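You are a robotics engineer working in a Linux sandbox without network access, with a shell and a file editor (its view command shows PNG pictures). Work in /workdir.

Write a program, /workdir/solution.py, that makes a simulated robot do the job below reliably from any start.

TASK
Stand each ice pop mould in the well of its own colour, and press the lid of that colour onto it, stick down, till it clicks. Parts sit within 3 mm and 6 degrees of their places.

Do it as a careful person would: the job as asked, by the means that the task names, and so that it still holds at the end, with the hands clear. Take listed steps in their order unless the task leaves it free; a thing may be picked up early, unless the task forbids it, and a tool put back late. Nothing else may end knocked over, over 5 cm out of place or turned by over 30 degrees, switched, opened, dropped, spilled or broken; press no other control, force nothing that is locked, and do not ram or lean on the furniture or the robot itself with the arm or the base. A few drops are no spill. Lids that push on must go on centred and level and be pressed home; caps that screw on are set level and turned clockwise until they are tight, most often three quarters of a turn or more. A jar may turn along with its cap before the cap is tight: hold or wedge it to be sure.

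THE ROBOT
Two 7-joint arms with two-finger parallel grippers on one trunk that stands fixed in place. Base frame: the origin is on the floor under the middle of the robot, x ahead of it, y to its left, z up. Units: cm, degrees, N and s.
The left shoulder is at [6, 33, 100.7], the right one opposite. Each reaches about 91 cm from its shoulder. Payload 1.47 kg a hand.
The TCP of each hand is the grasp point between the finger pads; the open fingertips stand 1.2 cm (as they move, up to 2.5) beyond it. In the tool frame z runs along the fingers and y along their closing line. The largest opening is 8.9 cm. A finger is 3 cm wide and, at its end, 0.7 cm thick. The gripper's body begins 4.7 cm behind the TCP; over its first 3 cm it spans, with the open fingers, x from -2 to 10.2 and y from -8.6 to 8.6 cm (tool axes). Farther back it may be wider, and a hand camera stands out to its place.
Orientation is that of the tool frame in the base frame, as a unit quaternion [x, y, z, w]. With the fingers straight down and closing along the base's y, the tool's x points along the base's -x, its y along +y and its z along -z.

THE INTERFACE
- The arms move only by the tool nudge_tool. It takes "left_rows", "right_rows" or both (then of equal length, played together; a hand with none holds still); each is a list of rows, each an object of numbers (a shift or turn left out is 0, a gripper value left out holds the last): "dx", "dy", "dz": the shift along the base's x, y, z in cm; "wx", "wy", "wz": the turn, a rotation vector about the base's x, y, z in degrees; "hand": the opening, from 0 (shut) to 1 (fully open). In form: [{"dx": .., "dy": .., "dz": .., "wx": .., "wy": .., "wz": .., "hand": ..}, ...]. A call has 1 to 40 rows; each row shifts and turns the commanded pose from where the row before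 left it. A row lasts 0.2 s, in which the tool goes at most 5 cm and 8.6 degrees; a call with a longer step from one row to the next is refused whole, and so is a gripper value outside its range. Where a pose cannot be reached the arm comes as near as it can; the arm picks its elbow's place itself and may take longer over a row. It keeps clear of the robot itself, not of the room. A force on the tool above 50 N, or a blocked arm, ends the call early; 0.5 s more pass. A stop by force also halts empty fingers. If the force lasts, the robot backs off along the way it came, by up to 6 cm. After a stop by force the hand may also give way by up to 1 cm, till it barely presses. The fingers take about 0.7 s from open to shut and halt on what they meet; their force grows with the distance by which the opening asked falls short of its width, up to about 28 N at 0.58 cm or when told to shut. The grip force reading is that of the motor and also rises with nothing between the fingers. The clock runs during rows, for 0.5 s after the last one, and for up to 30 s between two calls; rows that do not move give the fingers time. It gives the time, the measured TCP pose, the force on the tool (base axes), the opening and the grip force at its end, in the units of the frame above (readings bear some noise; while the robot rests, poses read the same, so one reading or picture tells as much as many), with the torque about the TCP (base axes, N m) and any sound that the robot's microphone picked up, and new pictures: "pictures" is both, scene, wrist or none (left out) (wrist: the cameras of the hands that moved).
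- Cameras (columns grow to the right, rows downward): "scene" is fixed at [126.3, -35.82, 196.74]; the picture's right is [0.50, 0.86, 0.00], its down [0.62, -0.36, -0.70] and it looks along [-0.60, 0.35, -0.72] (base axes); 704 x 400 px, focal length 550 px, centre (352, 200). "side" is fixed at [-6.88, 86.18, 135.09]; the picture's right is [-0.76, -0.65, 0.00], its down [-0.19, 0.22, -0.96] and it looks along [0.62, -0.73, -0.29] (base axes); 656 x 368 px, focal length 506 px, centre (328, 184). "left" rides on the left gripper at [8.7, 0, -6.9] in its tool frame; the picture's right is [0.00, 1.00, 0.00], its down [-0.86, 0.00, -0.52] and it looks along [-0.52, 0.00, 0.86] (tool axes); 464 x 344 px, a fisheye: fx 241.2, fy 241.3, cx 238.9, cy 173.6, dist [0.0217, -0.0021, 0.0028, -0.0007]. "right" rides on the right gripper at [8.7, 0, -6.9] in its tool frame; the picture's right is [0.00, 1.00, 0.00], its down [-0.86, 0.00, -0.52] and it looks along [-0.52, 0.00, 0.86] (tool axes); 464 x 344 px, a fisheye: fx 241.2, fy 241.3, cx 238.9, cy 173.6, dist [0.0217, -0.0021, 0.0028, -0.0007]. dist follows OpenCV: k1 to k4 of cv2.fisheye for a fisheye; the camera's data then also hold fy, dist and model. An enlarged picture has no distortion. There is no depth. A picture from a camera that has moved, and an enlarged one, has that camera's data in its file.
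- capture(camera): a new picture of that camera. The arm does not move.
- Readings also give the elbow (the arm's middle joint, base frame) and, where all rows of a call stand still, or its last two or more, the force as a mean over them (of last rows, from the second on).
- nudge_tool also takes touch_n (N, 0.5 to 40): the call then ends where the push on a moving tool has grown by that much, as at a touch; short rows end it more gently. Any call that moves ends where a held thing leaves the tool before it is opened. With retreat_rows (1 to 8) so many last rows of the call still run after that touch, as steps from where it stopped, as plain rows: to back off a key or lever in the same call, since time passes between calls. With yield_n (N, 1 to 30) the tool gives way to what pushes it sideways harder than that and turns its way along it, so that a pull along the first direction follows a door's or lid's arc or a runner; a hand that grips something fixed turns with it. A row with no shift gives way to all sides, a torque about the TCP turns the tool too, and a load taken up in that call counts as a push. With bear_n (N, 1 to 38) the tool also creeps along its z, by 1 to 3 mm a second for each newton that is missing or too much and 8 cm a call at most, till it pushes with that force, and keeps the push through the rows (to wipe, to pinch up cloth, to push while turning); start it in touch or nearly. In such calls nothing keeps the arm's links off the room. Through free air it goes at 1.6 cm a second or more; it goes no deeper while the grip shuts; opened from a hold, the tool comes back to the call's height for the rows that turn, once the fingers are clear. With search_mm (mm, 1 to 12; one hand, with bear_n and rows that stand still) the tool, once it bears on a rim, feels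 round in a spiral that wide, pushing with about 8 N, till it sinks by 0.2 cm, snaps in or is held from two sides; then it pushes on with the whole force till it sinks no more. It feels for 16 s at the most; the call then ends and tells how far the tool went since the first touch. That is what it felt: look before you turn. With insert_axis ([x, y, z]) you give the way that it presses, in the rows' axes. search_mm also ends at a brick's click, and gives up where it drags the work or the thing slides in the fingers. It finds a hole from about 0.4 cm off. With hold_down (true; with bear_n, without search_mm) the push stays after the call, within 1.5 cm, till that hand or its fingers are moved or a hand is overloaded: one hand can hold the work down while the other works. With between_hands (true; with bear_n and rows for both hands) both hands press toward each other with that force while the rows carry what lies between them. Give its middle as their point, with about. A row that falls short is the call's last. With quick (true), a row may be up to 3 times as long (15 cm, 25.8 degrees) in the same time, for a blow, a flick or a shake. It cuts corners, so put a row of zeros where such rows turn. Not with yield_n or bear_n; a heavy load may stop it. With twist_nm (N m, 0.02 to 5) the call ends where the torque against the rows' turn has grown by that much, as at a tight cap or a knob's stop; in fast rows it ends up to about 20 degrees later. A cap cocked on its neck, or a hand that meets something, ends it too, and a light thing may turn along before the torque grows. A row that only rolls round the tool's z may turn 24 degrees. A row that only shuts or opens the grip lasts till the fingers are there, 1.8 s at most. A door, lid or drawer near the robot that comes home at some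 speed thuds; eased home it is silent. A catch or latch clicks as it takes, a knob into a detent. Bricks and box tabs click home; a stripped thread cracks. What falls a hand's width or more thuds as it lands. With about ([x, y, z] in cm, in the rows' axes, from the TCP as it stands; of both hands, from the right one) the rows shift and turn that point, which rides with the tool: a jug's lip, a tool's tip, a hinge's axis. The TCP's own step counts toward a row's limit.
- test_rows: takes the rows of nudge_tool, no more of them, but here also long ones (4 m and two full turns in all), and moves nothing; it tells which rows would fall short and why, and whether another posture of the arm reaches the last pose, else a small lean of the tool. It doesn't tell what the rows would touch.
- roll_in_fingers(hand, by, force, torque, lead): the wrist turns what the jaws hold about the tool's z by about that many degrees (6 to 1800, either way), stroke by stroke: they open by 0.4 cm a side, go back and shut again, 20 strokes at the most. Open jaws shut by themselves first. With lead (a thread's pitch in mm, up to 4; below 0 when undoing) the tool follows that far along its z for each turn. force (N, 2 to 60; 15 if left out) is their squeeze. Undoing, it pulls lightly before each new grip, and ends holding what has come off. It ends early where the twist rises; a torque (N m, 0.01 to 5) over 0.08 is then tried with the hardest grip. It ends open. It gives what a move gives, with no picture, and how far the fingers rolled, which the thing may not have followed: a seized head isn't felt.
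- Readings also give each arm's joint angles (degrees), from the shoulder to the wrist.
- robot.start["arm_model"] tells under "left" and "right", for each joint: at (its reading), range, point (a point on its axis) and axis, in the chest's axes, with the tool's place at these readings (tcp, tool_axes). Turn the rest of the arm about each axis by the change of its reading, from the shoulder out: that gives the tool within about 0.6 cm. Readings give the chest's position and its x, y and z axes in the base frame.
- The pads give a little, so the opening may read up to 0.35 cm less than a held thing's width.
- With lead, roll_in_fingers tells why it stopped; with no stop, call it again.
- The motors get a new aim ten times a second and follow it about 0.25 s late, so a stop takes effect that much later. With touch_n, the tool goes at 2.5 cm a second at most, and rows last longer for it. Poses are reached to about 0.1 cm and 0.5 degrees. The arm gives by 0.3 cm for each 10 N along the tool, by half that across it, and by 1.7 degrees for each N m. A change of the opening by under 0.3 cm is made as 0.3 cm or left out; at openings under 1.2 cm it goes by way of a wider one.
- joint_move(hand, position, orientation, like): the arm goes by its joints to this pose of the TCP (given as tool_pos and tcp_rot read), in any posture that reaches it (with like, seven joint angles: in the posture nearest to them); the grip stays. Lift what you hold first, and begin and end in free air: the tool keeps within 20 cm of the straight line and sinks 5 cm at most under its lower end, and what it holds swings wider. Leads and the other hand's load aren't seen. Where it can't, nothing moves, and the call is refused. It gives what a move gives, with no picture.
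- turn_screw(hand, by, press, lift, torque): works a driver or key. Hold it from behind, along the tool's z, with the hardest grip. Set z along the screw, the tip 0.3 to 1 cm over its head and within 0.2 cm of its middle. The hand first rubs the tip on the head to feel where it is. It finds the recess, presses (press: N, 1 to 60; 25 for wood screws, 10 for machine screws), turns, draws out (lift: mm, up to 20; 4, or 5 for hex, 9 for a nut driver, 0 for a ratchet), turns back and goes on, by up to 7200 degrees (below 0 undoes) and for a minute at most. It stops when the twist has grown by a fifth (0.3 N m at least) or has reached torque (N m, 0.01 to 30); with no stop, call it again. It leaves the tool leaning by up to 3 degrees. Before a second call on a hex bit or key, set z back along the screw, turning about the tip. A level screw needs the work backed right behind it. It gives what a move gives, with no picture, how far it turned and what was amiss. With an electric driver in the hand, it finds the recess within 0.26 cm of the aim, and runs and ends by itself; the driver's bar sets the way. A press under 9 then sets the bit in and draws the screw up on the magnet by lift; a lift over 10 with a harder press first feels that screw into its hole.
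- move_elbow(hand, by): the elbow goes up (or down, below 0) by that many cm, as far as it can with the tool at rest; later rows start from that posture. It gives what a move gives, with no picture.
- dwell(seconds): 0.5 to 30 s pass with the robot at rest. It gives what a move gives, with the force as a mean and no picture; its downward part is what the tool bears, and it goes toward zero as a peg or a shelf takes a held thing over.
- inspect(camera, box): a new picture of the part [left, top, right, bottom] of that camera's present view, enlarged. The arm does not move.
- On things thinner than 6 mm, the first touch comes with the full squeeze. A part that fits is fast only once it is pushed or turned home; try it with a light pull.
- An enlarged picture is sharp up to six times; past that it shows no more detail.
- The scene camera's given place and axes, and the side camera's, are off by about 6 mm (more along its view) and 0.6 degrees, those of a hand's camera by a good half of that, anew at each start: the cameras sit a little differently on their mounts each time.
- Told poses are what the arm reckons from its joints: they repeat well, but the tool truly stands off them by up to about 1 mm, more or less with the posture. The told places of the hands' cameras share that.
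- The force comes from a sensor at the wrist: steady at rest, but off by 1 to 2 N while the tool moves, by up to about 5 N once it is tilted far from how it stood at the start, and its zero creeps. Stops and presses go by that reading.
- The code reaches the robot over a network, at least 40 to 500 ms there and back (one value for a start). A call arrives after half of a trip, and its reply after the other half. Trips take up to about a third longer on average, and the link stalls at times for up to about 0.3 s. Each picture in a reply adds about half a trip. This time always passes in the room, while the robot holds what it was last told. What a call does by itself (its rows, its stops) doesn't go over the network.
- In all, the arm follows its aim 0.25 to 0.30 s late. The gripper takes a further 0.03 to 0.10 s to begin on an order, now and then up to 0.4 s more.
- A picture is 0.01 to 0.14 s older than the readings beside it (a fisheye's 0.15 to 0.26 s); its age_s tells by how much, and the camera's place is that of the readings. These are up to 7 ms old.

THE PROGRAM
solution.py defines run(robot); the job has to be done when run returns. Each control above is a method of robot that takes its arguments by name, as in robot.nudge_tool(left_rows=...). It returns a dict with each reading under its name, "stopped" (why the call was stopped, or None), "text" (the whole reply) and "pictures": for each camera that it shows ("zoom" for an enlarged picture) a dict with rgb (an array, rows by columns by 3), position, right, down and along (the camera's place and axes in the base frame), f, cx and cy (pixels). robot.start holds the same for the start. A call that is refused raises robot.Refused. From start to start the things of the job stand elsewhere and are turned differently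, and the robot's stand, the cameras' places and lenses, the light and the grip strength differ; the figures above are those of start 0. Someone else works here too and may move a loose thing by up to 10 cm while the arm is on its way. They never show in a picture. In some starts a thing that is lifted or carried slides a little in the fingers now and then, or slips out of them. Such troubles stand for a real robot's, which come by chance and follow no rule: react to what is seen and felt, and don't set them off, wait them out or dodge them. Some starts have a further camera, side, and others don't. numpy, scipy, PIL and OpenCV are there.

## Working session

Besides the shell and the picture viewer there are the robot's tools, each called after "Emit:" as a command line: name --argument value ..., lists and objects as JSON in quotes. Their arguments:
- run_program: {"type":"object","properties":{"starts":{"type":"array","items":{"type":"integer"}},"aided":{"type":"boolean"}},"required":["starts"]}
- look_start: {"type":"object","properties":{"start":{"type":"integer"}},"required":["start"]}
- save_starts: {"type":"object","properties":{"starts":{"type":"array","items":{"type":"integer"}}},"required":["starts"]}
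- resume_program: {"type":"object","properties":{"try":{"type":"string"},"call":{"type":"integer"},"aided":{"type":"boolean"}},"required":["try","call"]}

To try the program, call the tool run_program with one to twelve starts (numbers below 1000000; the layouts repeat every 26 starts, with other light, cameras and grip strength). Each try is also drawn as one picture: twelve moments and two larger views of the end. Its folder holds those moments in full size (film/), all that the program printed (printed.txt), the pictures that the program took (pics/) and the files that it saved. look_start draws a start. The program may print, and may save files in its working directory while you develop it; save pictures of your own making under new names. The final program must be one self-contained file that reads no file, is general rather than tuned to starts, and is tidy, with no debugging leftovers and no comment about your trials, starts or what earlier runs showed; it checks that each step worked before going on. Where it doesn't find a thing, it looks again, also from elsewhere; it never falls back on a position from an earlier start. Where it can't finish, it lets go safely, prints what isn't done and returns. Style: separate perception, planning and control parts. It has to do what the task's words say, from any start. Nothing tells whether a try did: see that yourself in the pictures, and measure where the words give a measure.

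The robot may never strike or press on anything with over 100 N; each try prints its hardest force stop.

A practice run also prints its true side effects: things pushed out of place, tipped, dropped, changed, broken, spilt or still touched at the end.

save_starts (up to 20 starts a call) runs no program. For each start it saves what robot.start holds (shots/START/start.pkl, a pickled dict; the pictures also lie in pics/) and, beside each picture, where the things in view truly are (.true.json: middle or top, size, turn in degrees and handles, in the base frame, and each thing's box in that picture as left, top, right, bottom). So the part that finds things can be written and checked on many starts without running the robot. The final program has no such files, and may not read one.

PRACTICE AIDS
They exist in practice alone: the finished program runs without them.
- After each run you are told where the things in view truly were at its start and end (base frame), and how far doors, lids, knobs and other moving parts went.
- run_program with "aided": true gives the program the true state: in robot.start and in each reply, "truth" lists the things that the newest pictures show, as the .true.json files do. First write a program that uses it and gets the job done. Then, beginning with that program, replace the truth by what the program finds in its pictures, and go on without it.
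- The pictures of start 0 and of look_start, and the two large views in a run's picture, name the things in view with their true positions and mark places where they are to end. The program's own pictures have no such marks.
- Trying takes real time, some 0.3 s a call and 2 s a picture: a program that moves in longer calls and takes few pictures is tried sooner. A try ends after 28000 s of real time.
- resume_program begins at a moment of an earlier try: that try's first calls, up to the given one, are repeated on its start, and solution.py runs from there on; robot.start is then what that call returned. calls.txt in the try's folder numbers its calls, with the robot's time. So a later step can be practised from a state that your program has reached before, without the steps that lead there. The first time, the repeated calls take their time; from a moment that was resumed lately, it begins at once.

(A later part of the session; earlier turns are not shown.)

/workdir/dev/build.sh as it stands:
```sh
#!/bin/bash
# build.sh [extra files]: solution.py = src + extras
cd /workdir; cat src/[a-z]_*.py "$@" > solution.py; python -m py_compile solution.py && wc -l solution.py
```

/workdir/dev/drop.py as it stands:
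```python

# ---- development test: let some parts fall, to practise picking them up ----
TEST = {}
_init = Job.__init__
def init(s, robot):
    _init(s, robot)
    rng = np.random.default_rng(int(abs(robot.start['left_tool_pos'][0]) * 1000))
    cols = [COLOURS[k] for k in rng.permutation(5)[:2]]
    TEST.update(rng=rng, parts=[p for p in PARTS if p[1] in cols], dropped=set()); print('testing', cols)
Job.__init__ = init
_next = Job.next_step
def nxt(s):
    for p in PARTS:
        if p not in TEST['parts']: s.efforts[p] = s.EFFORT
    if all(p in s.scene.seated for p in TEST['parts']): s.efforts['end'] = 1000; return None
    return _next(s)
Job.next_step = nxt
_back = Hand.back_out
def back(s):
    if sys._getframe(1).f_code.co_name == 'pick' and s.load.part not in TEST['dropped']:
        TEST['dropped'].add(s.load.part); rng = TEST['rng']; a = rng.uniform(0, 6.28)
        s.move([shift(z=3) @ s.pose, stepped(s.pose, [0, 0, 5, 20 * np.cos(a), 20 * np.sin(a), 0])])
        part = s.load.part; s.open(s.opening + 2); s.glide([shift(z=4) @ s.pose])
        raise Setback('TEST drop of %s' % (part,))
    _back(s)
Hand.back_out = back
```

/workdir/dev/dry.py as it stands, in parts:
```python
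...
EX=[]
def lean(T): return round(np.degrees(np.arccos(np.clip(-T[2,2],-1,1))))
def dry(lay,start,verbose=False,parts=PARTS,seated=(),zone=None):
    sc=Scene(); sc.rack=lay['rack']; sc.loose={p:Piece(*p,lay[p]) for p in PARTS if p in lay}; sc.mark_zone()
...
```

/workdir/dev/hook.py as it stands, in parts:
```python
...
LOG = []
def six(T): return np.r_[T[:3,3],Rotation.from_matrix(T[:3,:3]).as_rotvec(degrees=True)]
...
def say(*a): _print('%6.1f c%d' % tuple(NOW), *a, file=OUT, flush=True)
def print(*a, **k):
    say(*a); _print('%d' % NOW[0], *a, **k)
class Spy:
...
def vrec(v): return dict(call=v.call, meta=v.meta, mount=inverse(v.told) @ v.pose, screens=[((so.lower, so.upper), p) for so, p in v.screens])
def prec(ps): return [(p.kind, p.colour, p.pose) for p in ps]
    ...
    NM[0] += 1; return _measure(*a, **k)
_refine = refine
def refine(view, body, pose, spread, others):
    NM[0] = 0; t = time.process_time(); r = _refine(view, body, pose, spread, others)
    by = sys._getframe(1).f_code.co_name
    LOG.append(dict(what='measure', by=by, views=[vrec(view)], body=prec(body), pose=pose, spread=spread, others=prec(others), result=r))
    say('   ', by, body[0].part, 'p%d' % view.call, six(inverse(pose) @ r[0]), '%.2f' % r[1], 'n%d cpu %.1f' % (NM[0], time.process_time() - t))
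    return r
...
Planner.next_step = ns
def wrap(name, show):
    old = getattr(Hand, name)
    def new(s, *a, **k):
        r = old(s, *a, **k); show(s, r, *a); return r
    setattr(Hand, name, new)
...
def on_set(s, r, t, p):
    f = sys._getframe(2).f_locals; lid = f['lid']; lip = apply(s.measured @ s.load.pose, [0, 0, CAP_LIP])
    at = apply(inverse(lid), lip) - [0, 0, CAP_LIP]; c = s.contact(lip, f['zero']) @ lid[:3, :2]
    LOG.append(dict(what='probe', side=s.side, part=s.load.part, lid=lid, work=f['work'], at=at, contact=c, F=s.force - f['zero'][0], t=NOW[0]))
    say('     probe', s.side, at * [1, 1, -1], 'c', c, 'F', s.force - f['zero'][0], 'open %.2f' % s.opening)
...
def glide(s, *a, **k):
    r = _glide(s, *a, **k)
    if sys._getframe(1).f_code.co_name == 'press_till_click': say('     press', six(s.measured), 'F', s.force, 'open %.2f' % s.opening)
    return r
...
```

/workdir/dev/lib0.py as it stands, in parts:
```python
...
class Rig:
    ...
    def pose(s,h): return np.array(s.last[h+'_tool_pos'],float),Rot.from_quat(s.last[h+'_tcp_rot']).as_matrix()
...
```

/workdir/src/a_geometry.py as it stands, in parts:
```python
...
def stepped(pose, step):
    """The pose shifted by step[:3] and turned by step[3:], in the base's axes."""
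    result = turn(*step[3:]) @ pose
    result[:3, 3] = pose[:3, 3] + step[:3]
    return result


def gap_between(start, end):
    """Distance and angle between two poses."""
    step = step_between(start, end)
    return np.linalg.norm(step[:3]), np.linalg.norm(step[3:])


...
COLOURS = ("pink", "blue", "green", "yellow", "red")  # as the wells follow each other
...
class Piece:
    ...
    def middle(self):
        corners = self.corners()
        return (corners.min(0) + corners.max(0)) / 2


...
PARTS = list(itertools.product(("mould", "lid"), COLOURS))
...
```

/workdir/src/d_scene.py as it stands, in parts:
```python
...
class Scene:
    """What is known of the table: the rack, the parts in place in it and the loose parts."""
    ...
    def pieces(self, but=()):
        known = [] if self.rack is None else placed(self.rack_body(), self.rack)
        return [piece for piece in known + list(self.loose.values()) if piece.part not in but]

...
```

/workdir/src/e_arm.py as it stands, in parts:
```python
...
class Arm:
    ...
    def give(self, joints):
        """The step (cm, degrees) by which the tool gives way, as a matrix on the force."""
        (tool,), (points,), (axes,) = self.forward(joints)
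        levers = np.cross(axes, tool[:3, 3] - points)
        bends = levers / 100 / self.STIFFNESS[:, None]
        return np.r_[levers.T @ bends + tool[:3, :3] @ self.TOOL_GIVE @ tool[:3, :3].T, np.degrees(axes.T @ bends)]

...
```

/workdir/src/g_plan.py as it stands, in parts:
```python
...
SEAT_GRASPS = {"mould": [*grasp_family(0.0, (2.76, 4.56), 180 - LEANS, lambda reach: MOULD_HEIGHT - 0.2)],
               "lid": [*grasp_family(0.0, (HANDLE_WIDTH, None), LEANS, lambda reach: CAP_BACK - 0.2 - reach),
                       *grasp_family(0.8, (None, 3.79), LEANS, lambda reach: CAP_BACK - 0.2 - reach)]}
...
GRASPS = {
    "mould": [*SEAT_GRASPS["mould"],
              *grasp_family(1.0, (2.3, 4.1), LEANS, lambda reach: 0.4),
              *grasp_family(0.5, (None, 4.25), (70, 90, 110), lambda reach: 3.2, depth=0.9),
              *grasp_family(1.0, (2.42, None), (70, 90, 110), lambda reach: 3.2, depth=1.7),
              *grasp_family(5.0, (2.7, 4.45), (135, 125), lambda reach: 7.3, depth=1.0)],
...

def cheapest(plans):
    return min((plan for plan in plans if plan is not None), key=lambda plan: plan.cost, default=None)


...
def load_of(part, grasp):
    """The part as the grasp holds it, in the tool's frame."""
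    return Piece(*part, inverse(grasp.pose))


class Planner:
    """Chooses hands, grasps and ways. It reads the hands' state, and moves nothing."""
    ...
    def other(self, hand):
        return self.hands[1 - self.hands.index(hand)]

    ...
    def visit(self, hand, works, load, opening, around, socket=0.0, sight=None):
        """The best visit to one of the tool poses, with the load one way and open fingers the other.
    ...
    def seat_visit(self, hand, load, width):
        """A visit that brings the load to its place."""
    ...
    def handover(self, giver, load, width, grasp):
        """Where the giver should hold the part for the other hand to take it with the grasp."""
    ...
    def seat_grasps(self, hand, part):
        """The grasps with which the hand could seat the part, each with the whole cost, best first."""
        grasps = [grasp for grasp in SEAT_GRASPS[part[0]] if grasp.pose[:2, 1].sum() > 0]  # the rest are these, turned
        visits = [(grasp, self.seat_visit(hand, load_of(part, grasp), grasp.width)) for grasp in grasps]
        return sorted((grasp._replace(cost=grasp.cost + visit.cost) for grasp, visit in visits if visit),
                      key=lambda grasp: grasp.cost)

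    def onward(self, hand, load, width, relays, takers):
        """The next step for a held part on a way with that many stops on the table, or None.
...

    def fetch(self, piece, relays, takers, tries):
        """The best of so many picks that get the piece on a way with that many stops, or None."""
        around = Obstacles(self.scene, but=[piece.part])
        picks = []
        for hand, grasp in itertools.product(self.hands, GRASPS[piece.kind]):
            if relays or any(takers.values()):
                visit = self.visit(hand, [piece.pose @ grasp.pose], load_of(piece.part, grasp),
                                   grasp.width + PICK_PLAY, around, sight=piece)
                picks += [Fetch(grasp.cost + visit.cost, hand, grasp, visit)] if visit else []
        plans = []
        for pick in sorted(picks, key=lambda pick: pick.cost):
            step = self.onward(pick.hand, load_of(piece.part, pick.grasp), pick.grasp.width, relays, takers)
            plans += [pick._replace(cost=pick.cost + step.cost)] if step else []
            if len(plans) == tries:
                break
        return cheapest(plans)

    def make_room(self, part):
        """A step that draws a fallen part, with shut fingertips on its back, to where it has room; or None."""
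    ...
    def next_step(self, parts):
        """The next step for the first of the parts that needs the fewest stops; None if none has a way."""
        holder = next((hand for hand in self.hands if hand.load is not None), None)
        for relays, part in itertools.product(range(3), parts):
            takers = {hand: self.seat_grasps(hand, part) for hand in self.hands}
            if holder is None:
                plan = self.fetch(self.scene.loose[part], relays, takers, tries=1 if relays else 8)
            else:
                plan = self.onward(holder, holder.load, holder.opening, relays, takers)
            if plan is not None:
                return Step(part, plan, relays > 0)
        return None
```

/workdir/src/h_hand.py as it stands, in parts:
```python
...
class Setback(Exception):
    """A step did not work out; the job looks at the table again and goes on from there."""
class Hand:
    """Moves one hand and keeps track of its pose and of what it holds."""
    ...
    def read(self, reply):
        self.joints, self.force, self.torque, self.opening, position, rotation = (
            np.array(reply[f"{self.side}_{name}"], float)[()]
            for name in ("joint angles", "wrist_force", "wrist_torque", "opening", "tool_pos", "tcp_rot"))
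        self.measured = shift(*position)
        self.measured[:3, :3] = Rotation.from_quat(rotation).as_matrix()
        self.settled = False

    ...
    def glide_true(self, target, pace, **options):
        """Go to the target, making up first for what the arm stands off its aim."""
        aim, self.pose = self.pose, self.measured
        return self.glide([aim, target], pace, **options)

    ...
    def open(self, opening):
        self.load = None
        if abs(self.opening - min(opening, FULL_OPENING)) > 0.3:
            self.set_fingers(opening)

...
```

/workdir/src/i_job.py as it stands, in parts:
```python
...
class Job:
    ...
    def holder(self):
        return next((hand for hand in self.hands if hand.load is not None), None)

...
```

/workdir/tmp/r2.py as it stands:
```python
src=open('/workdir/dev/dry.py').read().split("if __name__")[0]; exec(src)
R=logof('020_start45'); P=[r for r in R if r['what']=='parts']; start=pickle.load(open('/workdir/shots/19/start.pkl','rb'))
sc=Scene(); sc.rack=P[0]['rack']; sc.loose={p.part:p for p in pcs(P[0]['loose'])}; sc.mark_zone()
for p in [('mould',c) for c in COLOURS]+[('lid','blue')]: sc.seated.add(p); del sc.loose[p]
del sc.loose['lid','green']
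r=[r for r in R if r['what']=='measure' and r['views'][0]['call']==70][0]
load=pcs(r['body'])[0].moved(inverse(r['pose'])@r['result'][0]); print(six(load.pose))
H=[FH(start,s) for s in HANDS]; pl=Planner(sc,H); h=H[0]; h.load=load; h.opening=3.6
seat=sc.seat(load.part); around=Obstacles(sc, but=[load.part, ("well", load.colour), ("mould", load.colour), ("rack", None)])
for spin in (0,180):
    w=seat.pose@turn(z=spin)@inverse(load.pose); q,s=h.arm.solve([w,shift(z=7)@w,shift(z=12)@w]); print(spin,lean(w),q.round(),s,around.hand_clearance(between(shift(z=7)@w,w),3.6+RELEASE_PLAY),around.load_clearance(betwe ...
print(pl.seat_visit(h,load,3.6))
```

```bash
cd /workdir; python - <<'E'
p='src/g_plan.py'; s=open(p).read()
s=s.replace('''    def fetch(self, piece, relays, takers, tries):
''','''    def pass_on(self, hand, relays, takers):
        """A handover after which the held part has a way with that many stops on the table, or None."""
        for grasp in GRASPS[hand.load.kind]:
            if abs(grasp.pose[2, 2]) > 0.99 and is_first(grasp):
                plan = self.handover(hand, hand.load, hand.opening, grasp)
                if plan and self.onward(self.other(hand), load_of(hand.load.part, plan.grasp), grasp.width, relays, takers):
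                    return plan
        return None

    def fetch(self, piece, relays, takers, tries):
''')
s=s.replace('''                plan = self.onward(holder, holder.load, holder.opening, relays, takers)
''','''                plan = (self.onward(holder, holder.load, holder.opening, relays, takers)
                        or self.pass_on(holder, relays, takers))
''')
s=s.replace('''        grasps = [grasp for grasp in SEAT_GRASPS[part[0]] if grasp.pose[:2, 1].sum() > 0]  # the rest are these, turned
        visits = [(grasp, self.seat_visit(hand, load_of(part, grasp), grasp.width)) for grasp in grasps]
''','''        visits = [(grasp, self.seat_visit(hand, load_of(part, grasp), grasp.width))
                  for grasp in filter(is_first, SEAT_GRASPS[part[0]])]
''')
s=s.replace('''def cheapest(plans):
''','''def is_first(grasp):
    """True for one of each two grasps that differ only by half a turn of the part."""
    return grasp.pose[:2, 1].sum() > 0


def cheapest(plans):
''')
open(p,'w').write(s)
p='dev/hook.py'; s=open(p).read()
s=s.replace("def wrap(name, show):","""_mr = Planner.make_room
def mr(s, part):
    t = time.process_time(); step = _mr(s, part)
    say('PLAN', part, 'Drag', step and (step.plan.hand.side, step.plan.visit.work[:3, 3], step.plan.visit.work[:3, 0], step.plan.visit.work[:3, 2], step.plan.way), 'cpu %.1f' % (time.process_time() - t))
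    return step
Planner.make_room = mr
_mls = Scene.measure_loose
def mls(s, view, part):
    old = s.loose[part]; QUIET.append(1); t = time.process_time(); r = _mls(s, view, part); QUIET.pop(); new = s.loose.get(part)
    LOG.append(dict(what='loose', views=[vrec(view)], old=prec([old]), new=new and prec([new]), others=prec(s.pieces(but=[part]))))
    say('    loose', part, 'p%d' % view.call, new and (new.middle(), 'moved', new.middle() - old.middle(), 'turned %.0f' % gap_between(old.pose, new.pose)[1], 'axis', new.pose[:3, 2]), ' '.join(SHARES), 'cpu %.1f' % (time.process_time() - t)); SHARES.clear()
    return r
Scene.measure_loose = mls
def wrap(name, show):""")
s=s.replace("    by = sys._getframe(1).f_code.co_name\n","    by = sys._getframe(1).f_code.co_name\n    if QUIET: SHARES.append('%.2f' % r[1]); return r\n")
s=s.replace("_refine = refine\n","_refine = refine; QUIET = []; SHARES = []\n")
s=s.replace("    f = sys._getframe(2).f_locals; lid","    if 'lid' not in sys._getframe(2).f_locals: return say('   set_on F', s.force)\n    f = sys._getframe(2).f_locals; lid")
s=s.replace("    return r\nHand.glide = glide","    if sys._getframe(1).f_code.co_name == 'drag': say('     dragged', six(s.measured), 'F', s.force)\n    return r\nHand.glide = glide")
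open(p,'w').write(s)
open('dev/drop.py','w').write('''

# ---- development test: let some parts fall, to practise picking them up ----
TEST = {}
_init = Job.__init__
def init(s, robot):
    _init(s, robot)
    rng = np.random.default_rng(int(abs(robot.start['left_tool_pos'][0]) * 1000))
    cols = [COLOURS[k] for k in rng.permutation(5)[:2]]
    TEST.update(rng=rng, parts=[p for p in PARTS if p[1] in cols], dropped=set(), dragged=set()); print('testing', cols)
Job.__init__ = init
_next = Job.next_step
def nxt(s):
    if all(p in s.scene.seated for p in TEST['parts']): s.efforts['end'] = 1000; return None
    if s.holder is None:
        for p in TEST['parts']:
            if p in s.scene.loose and abs(s.scene.loose[p].pose[2, 2]) < .9 and p not in TEST['dragged'] and p[1] == TEST['parts'][0][1]:
                step = s.planner.make_room(p)
                if step: return step
                TEST['dragged'].add(p)
    for p in PARTS:
        if p not in TEST['parts']: s.efforts[p] = s.EFFORT
    step = _next(s)
    if step is None:  # let the others go first
        for p in PARTS:
            if p not in TEST['parts']: s.efforts[p] = 0
        step = _next(s)
    return step
Job.next_step = nxt
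_lower = Hand.set_on
def set_on(s, *a):
    f = sys._getframe(1)
    if f.f_code.co_name == 'drag': TEST['dragged'].add(f.f_locals['part'])
    s.glide_true(stepped(a[0], s.arm.give(s.joints) @ a[1]), 0.4)
    if f.f_code.co_name == 'drag': say('   set_on F', s.force)
    else: say('     probe F', s.force - f.f_locals['zero'][0])
Hand.set_on = set_on
_back = Hand.back_out
def back(s):
    if sys._getframe(1).f_code.co_name == 'pick' and s.load.part not in TEST['dropped'] and s.load.part in TEST['parts']:
        TEST['dropped'].add(s.load.part); rng = TEST['rng']; a = rng.uniform(0, 6.28); way = s.way_out
        part = s.load.part; _back(s)
        if rng.uniform() < .6: s.glide([stepped(s.pose, [0, 0, 0, 8 * np.cos(a), 8 * np.sin(a), 0])])
        s.open(s.opening + 2); s.glide([way[-1]])
        raise Setback('TEST drop of %s' % (part,))
    _back(s)
Hand.back_out = back
''')
E
cat >> tmp/r2.py <<'E'
t=time.time(); st=pl.next_step([load.part]); print(st and (type(st.plan).__name__,st.relay,st.plan.grasp.width),time.time()-t)
E
export OMP_NUM_THREADS=1; python tmp/r2.py | tail -1;  (timeout 500 python dev/dry.py tmp/layouts.pkl 0 1 2 3 4 5 6 7 8 9 > tmp/o1.txt 2>&1 & timeout 500 python dev/dry.py tmp/layouts.pkl 10 11 12 13 14 15 16 17 18 19 > tmp/o2.txt 2>&1; wait); cat tmp/o1.txt tmp/o2.txt
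```

```text
('Handover', False, 0.44) 1.0987703800201416
0 True over front: <0 0.00 <4 0.13 mean 7.8  57s [52.  6.] -6 mp: Ls15 15(0.2) | mb: Ls15 15(0.8) | mg: Le15 15(0.3) | my: Le0 0(0.3) | mr: Le0 0(0.1) | lp: Rs0~>s~ 15(1.3) | lb: Rs0~>s~ 15(1.6) | lg: Rs15~>s~ 15(1.1) | ly: Rs0~>s~ 15(1.4) | lr: Rs15~>s~ 0(1.6)
1 True over front: <0 0.02 <4 0.09 mean 9.5  53s [ 46. -12.] -159 mp: Rs0 0(0.4) | mb: Re0 0(0.3) | mg: Ls15 15(0.9) | my: Rs0 0(0.8) | mr: Rs15 15(0.7) | lp: Rs0~>s~ 0(0.4) | lb: Rs0~>s~ 15(0.5) | lg: Rs0~>s~ 15(0.9) | ly: Ls0~>s~ 15(0.6) | lr: Ls50>s~ 15(0.4)
2 True over front: <0 0.00 <4 0.00 mean 10.3  37s [64.  4.] 122 mp: Ls28 28(0.1) | mb: Ls15 15(1.0) | mg: Ls15 15(0.7) | my: Ls15 15(0.7) | mr: Le15 15(0.2) | lp: Rs0~>s 28(0.4) | lb: Rs15~>s 15(0.8) | lg: Rs15~>s~ 15(0.7) | ly: Rs0~>s~ 15(0.9) | lr: Rs15~>s 15(1.1)
3 True over front: <0 0.04 <4 0.25 mean 6.6  59s [56.  7.] -9 mp: Ls15 15(0.3) | mb: Ls15 15(0.8) | mg: Ls15 15(0.7) | my: Ls0 0(0.7) | mr: Le0 0(0.5) | lp: Rs0~>s~~~ 15(0.8) | lb: Rs0~>s~ 15(1.3) | lg: Rs28~>s~ 0(1.6) | ly: Rs15~~>s~ 0(1.4) | lr: Rs15~>s~ 0(1.2)
4 True over front: <0 0.00 <4 0.10 mean 8.8  50s [52.  1.] -17 mp: Ls15 15(0.3) | mb: Ls15 15(0.8) | mg: Rs15 15(0.7) | my: Ls15 15(0.9) | mr: Le15 15(0.2) | lp: Rs0~>s~ 15(1.3) | lb: Rs0~>s~ 15(1.3) | lg: Rs15~>s~ 0(1.5) | ly: Rs0~>s~ 0(1.2) | lr: Rs15~>s~ 0(0.9)
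5 True over front: <0 0.00 <4 0.00 mean 10.1  56s [ 58. -17.] -92 mp: Rs0 0(0.2) | mb: Re15 15(0.1) | mg: Re0 0(0.1) | my: Rs15 15(0.7) | mr: Rs28 28(1.2) | lp: Rs0~>s~ 28(0.4) | lb: Rs0~>s~ 28(1.3) | lg: Rs0~>s 40(1.2) | ly: Rs0~>e~ 40(1.5) | lr: Rs0~ RELAY0(0.1) Ls0~>s~ 28(1.2)
6 True over front: <0 0.00 <4 0.06 mean 9.4  42s [53.  4.] -154 mp: Ls0 0(0.2) | mb: Le15 15(0.1) | mg: Le15 15(0.2) | my: Le0 0(0.2) | mr: Ls15 15(0.8) | lp: Rs0~>s~ 0(0.4) | lb: Rs0~>s~ 0(0.6) | lg: Rs15~>s~ 15(0.5) | ly: Rs0~>s~ 15(0.4) | lr: Rs15~>s 28(0.6)
7 True over front: <0 0.09 <4 0.33 mean 6.7  45s [ 56. -12.] -11 mp: Re28 28(0.3) | mb: Re0 0(0.2) | mg: Rs28 28(0.8) | my: Ls15 15(1.0) | mr: Ls15 15(0.9) | lp: Rs0>s~ 40(1.6) | lb: Rs0~>s~~~ 28(1.7) | lg: Rs15~>s~ 28(1.2) | ly: Rs15~>s~ 28(1.0) | lr: Rs15~>s~ 15(1.3)
8 True over front: <0 0.01 <4 0.04 mean 8.8  32s [63. -2.] 141 mp: Ls15 15(0.4) | mb: Le28~ 28(1.2) | mg: Ls15 15(0.7) | my: Ls15 15(0.8) | mr: Ls15 15(0.9) | lp: Rs0~>s~ 15(0.6) | lb: Rs0~>s~ 15(0.7) | lg: Rs0~>s~ 15(1.0) | ly: Rs0~~>s~ 15(1.4) | lr: Rs15~>s 15(2.0)
9 True over front: <0 0.00 <4 0.07 mean 9.3  40s [68. -2.] -17 mp: Ls28 28(0.2) | mb: Ls28 28(0.7) | mg: Ls28 28(0.7) | my: Ls28 28(0.7) | mr: Ls28 28(0.7) | lp: Rs0>s~ 28(0.5) | lb: Rs0~>s 28(0.8) | lg: Rs15>s 28(0.7) | ly: Rs0~>s 28(0.7) | lr: Rs0~>s 15(1.0)
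10 True over front: <0 0.00 <4 0.00 mean 11.4  41s [58. -2.] 119 mp: Ls15 15(0.4) | mb: Ls15 15(0.8) | mg: Le15 15(0.2) | my: Ls15 15(0.8) | mr: Ls0 0(0.8) | lp: Rs0~>s~ 15(0.6) | lb: Rs0>s~ 15(0.6) | lg: Rs0~>s~ 15(0.6) | ly: Rs0~>s~ 15(0.8) | lr: Rs15~>s~ 15(1.3)
11 True over front: <0 0.00 <4 0.09 mean 9.1  36s [ 64. -14.] -42 mp: Ls28 28(0.6) | mb: Ls28 28(1.0) | mg: Re15 15(0.0) | my: Re15 15(0.1) | mr: Re40 40(0.4) | lp: Rs0~>s 28(1.6) | lb: Rs0~>s 28(1.4) | lg: Rs0~>s~ 28(0.9) | ly: Ls28>s~ 28(1.0) | lr: Rs15~>s~ 28(1.1)
12 True over front: <0 0.06 <4 0.11 mean 8.6  48s [63. -9.] -89 mp: Rs28 28(0.3) | mb: Le28 28(0.6) | mg: Re15 15(0.0) | my: Le40 40(0.3) | mr: Rs55 55(1.8) | lp: Rs0~>s~ 28(0.7) | lb: Rs0>s 28(1.4) | lg: Rs15~>s~ 40(1.6) | ly: Rs0~>e~ 40(0.8) | lr: Ls50~~~>e~ 28(0.4)
13 True over front: <0 0.00 <4 0.02 mean 9.3  43s [63. -1.] 126 mp: Ls28 28(0.1) | mb: Ls28 28(0.6) | mg: Ls15 15(0.8) | my: Ls15 15(0.7) | mr: Ls15 15(0.9) | lp: Rs0~>s 28(0.4) | lb: Rs0~>s 15(1.0) | lg: Rs0~>s~ 15(0.7) | ly: Rs0~>s~ 15(1.1) | lr: Rs15~>s~ 15(1.8)
14 True over front: <0 0.00 <4 0.18 mean 8.1  69s [ 48. -12.] -9 mp: Rs0 0(0.2) | mb: Ls15 15(1.1) | mg: Re15 15(0.2) | my: Rs15 15(0.8) | mr: Ls0 0(1.1) | lp: Rs0~>s~~~ 28(1.7) | lb: Rs0~>s~ 15(1.6) | lg: Rs0~>s~ 15(0.6) | ly: Rs0~>s~ 15(0.5) | lr: Rs0~>s~ 15(0.8)
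15 True over front: <0 0.00 <4 0.00 mean 10.6  52s [55. -1.] 38 mp: Le15 15(0.4) | mb: Le15 15(0.1) | mg: Re0 0(0.2) | my: Le0 0(0.2) | mr: Ls0 0(0.7) | lp: Rs0~>e~ 15(0.6) | lb: Rs0~>s~ 15(1.0) | lg: Rs0>s~ 0(0.7) | ly: Rs0~>s~ 15(0.4) | lr: Rs0~>s~ 15(0.4)
16 True over front: <0 0.00 <4 0.14 mean 8.8  40s [ 48. -12.] 5 mp: Rs0 0(0.2) | mb: Rs0 0(0.8) | mg: Le15 15(0.3) | my: Rs0 0(1.0) | mr: Rs0 0(1.1) | lp: Rs0~>e~ 28(0.4) | lb: Rs0~>s~~~ 28(1.0) | lg: Rs0~>s~ 15(0.7) | ly: Rs0~>s~ 15(0.7) | lr: Rs0~>s~ 15(0.7)
17 True over front: <0 0.19 <4 0.36 mean 5.6  48s [57. -9.] -178 mp: Ls15 15(0.2) | mb: Ls15 15(1.0) | mg: Re15 15(0.4) | my: Ls40 40(0.8) | mr: Rs15 15(0.8) | lp: Rs0~>s~ 15(0.4) | lb: Rs0~>s~ 15(1.5) | lg: Rs0>s~ 28(1.4) | ly: Rs0~>s~ 28(1.8) | lr: Rs15~>s~~~ 40(2.8)
18 True over front: <0 0.00 <4 0.00 mean 9.5  40s [54.  4.] 6 mp: Ls15 15(0.2) | mb: Ls15 15(0.7) | mg: Le0 0(0.1) | my: Le0 0(0.1) | mr: Ls15 15(0.6) | lp: Rs0~>s~ 15(0.6) | lb: Rs0~>s~ 15(0.4) | lg: Rs15~>s~ 15(0.4) | ly: Rs0~>s~ 15(0.5) | lr: Rs15~>s~ 0(0.9)
19 True over front: <0 0.03 <4 0.15 mean 8.0  33s [68. -8.] 81 mp: Re40 40(0.1) | mb: Le40 40(0.6) | mg: Le40~ 40(0.5) | my: Le28 28(0.5) | mr: Le28 28(0.4) | lp: Rs15 RELAY15(1.7) Ls15~>e~ 40(0.4) | lb: Rs15>e~ 40(0.6) | lg: Rs15>e~ 28(1.2) | ly: Rs15~>e~ 28(0.9) | lr: Rs28~>e 28(1.5)
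```

```bash
cd /workdir; cp -r src bak/src07; dev/build.sh dev/hook.py dev/drop.py
```

```text
2141 solution.py
```

Emit:
run_program --starts '[52,53,54,55,56,57,58,59,60,61,62,63]'

```text
start 52: the simulator could not run this start; take another

start 53: the program ran to its end; ended at 559 s after 249 calls; force stops 0; side effects: none; picture: runs/021_start53/film.png
truly, at the start (base frame, cm): 
truly, at the end (base frame, cm): 
0 testing ['blue', 'green']
104 Setback: TEST drop of ('mould', 'blue').
161 Setback: TEST drop of ('mould', 'green').
303 Setback: TEST drop of ('lid', 'blue').
354 Setback: TEST drop of ('lid', 'green').
558 Not done: pink mould, yellow mould, red mould, pink lid, yellow lid, red lid

start 54: the program did not end by itself; ended at 10449 s after 3115 calls; force stops 0; side effects: none; picture: runs/021_start54/film.png
truly, at the start (base frame, cm): 
truly, at the end (base frame, cm): 
0 testing ['pink', 'yellow']
93 Setback: TEST drop of ('mould', 'pink').
165 Setback: TEST drop of ('mould', 'yellow').
310 Setback: TEST drop of ('lid', 'pink').

start 55: the program did not end by itself; ended at 10661 s after 5043 calls; force stops 0; side effects: pops mould red on the floor; picture: runs/021_start55/film.png
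truly, at the start (base frame, cm): 
truly, at the end (base frame, cm): 
0 testing ['red', 'pink']
90 Setback: TEST drop of ('mould', 'pink').
153 Setback: TEST drop of ('mould', 'red').
311 Setback: TEST drop of ('lid', 'pink').

start 56: the program did not end by itself; ended at 10892 s after 4910 calls; force stops 0; side effects: pops mould pink is still touched; picture: runs/021_start56/film.png
truly, at the start (base frame, cm): 
truly, at the end (base frame, cm): 
0 testing ['red', 'green']
108 Setback: TEST drop of ('mould', 'green').
196 Setback: TEST drop of ('mould', 'red').
249 Setback: the green mould isn't seen where it was.
400 Setback: the red lid isn't seen where it was.
471 Setback: TEST drop of ('lid', 'red').
558 Setback: the red lid is no longer where it was.
663 Setback: the red lid is no longer where it was.
772 Setback: the red lid is no longer where it was.
886 Setback: the red lid is no longer where it was.
987 Setback: the red lid is no longer where it was.
1088 Setback: the red lid is no longer where it was.
1189 Setback: the red lid is no longer where it was.
1288 Setback: the red lid is no longer where it was.
1391 Setback: the red lid is no longer where it was.
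1497 Setback: the red lid is no longer where it was.
1600 Setback: the red lid is no longer where it was.
1708 Setback: the red lid is no longer where it was.
1810 Setback: the red lid is no longer where it was.
1911 Setback: the red lid is no longer where it was.
2018 Setback: the red lid is no longer where it was.
2117 Setback: the red lid is no longer where it was.
2219 Setback: the red lid isn't seen where it was.
2353 Setback: the red lid is no longer where it was.

start 57: the program did not end by itself; ended at 10431 s after 3073 calls; force stops 0; side effects: none; picture: runs/021_start57/film.png
truly, at the start (base frame, cm): 
truly, at the end (base frame, cm): 
0 testing ['pink', 'green']
96 Setback: TEST drop of ('mould', 'pink').
183 Setback: TEST drop of ('mould', 'green').
297 Setback: TEST drop of ('lid', 'pink').
341 Setback: the pink lid isn't seen where it was.
415 Setback: the pink lid is no longer where it was.
4135 Setback: the right hand stopped 0.8 cm and 1 degrees short.
4215 Setback: the green mould is no longer where it was.
9875 Setback: the right hand stopped 0.8 cm and 0 degrees short.

start 58: the program ran to its end; ended at 488 s after 247 calls; force stops 0; side effects: none; picture: runs/021_start58/film.png
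truly, at the start (base frame, cm): 
truly, at the end (base frame, cm): 
0 testing ['green', 'yellow']
88 Setback: TEST drop of ('mould', 'green').
141 Setback: TEST drop of ('mould', 'yellow').
303 Setback: TEST drop of ('lid', 'green').
349 Setback: TEST drop of ('lid', 'yellow').
488 Not done: pink mould, blue mould, red mould, pink lid, blue lid, red lid

start 59: the program ran to its end; ended at 1299 s after 499 calls; force stops 0; side effects: none; picture: runs/021_start59/film.png
truly, at the start (base frame, cm): 
truly, at the end (base frame, cm): 
0 testing ['green', 'pink']
107 Setback: TEST drop of ('mould', 'pink').
164 Setback: TEST drop of ('mould', 'green').
297 Setback: TEST drop of ('lid', 'pink').
343 Setback: the pink lid isn't seen where it was.
740 Setback: the fingers met something on their way to the green mould.
790 Setback: the fingers met something on their way to the green mould.
844 Setback: the fingers met something on their way to the green mould.
982 Setback: the fingertips didn't come down on the green mould.
1117 Setback: the left hand has no clear way.
1185 Setback: TEST drop of ('lid', 'green').
1298 Not done: blue mould, yellow mould, red mould, blue lid, yellow lid, red lid

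start 60: the program ran to its end; ended at 626 s after 303 calls; force stops 0; side effects: none; picture: runs/021_start60/film.png
truly, at the start (base frame, cm): 
truly, at the end (base frame, cm): 
0 testing ['yellow', 'green']
90 Setback: TEST drop of ('mould', 'green').
149 Setback: TEST drop of ('mould', 'yellow').
275 Setback: TEST drop of ('lid', 'green').
325 Setback: the green lid is no longer where it was.
361 Setback: the green lid isn't seen where it was.
444 Setback: TEST drop of ('lid', 'yellow').
626 Not done: pink mould, blue mould, red mould, pink lid, blue lid, red lid

start 61: the program ran to its end; ended at 1203 s after 474 calls; force stops 0; side effects: none; picture: runs/021_start61/film.png
truly, at the start (base frame, cm): 
truly, at the end (base frame, cm): ice pop stand middle [68.7, -1.7, 92.1], turned -109.0 degrees; ice pop mould middle [58.3, -1.8, 94.2], turned -90.0 degrees; ice pop mould middle [56.3, 26.4, 94.2], turned -138.0 degrees; ice pop mould middle [68.6, -1.7, 95.2], turned 72.0 degrees; ice pop mould middle [64.7, 6.0, 91.2], turned 79.0 degrees; ice pop mould middle [65.9, -10.0, 95.2], turned -109.0 degrees; ice pop lid middle [53.0, -8.5, 94.9], turned -73.0 degrees; ice pop lid middle [52.8, -14.8, 94.9], turned -82.0 degrees; ice pop lid middle [68.6, -1.7, 98.1], turned 73.0 degrees; ice pop lid middle [53.4, -21.6, 94.9], turned -105.0 degrees; ice pop lid middle [65.9, -10.0, 98.1], turned 72.0 degrees
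0 testing ['pink', 'green']
96 Setback: TEST drop of ('mould', 'pink').
151 Setback: TEST drop of ('mould', 'green').
267 Setback: TEST drop of ('lid', 'green').
336 Setback: the green lid slipped out of the right hand.
383 Setback: the green lid isn't seen where it was.
479 Setback: the fingers shut to 0.0 cm on the green lid.
981 Setback: the blue mould slipped out of the right hand.
1117 Setback: TEST drop of ('lid', 'pink').
1202 Not done: blue mould, yellow mould, red mould, blue lid, yellow lid, red lid

start 62: the simulator could not run this start; take another

start 63: the program did not end by itself; ended at 11100 s after 4204 calls; force stops 0; side effects: pops mould red on the floor; picture: runs/021_start63/film.png
truly, at the start (base frame, cm): 
truly, at the end (base frame, cm): 
0 testing ['pink', 'red']
117 Setback: TEST drop of ('mould', 'pink').
301 Setback: TEST drop of ('lid', 'pink').
```

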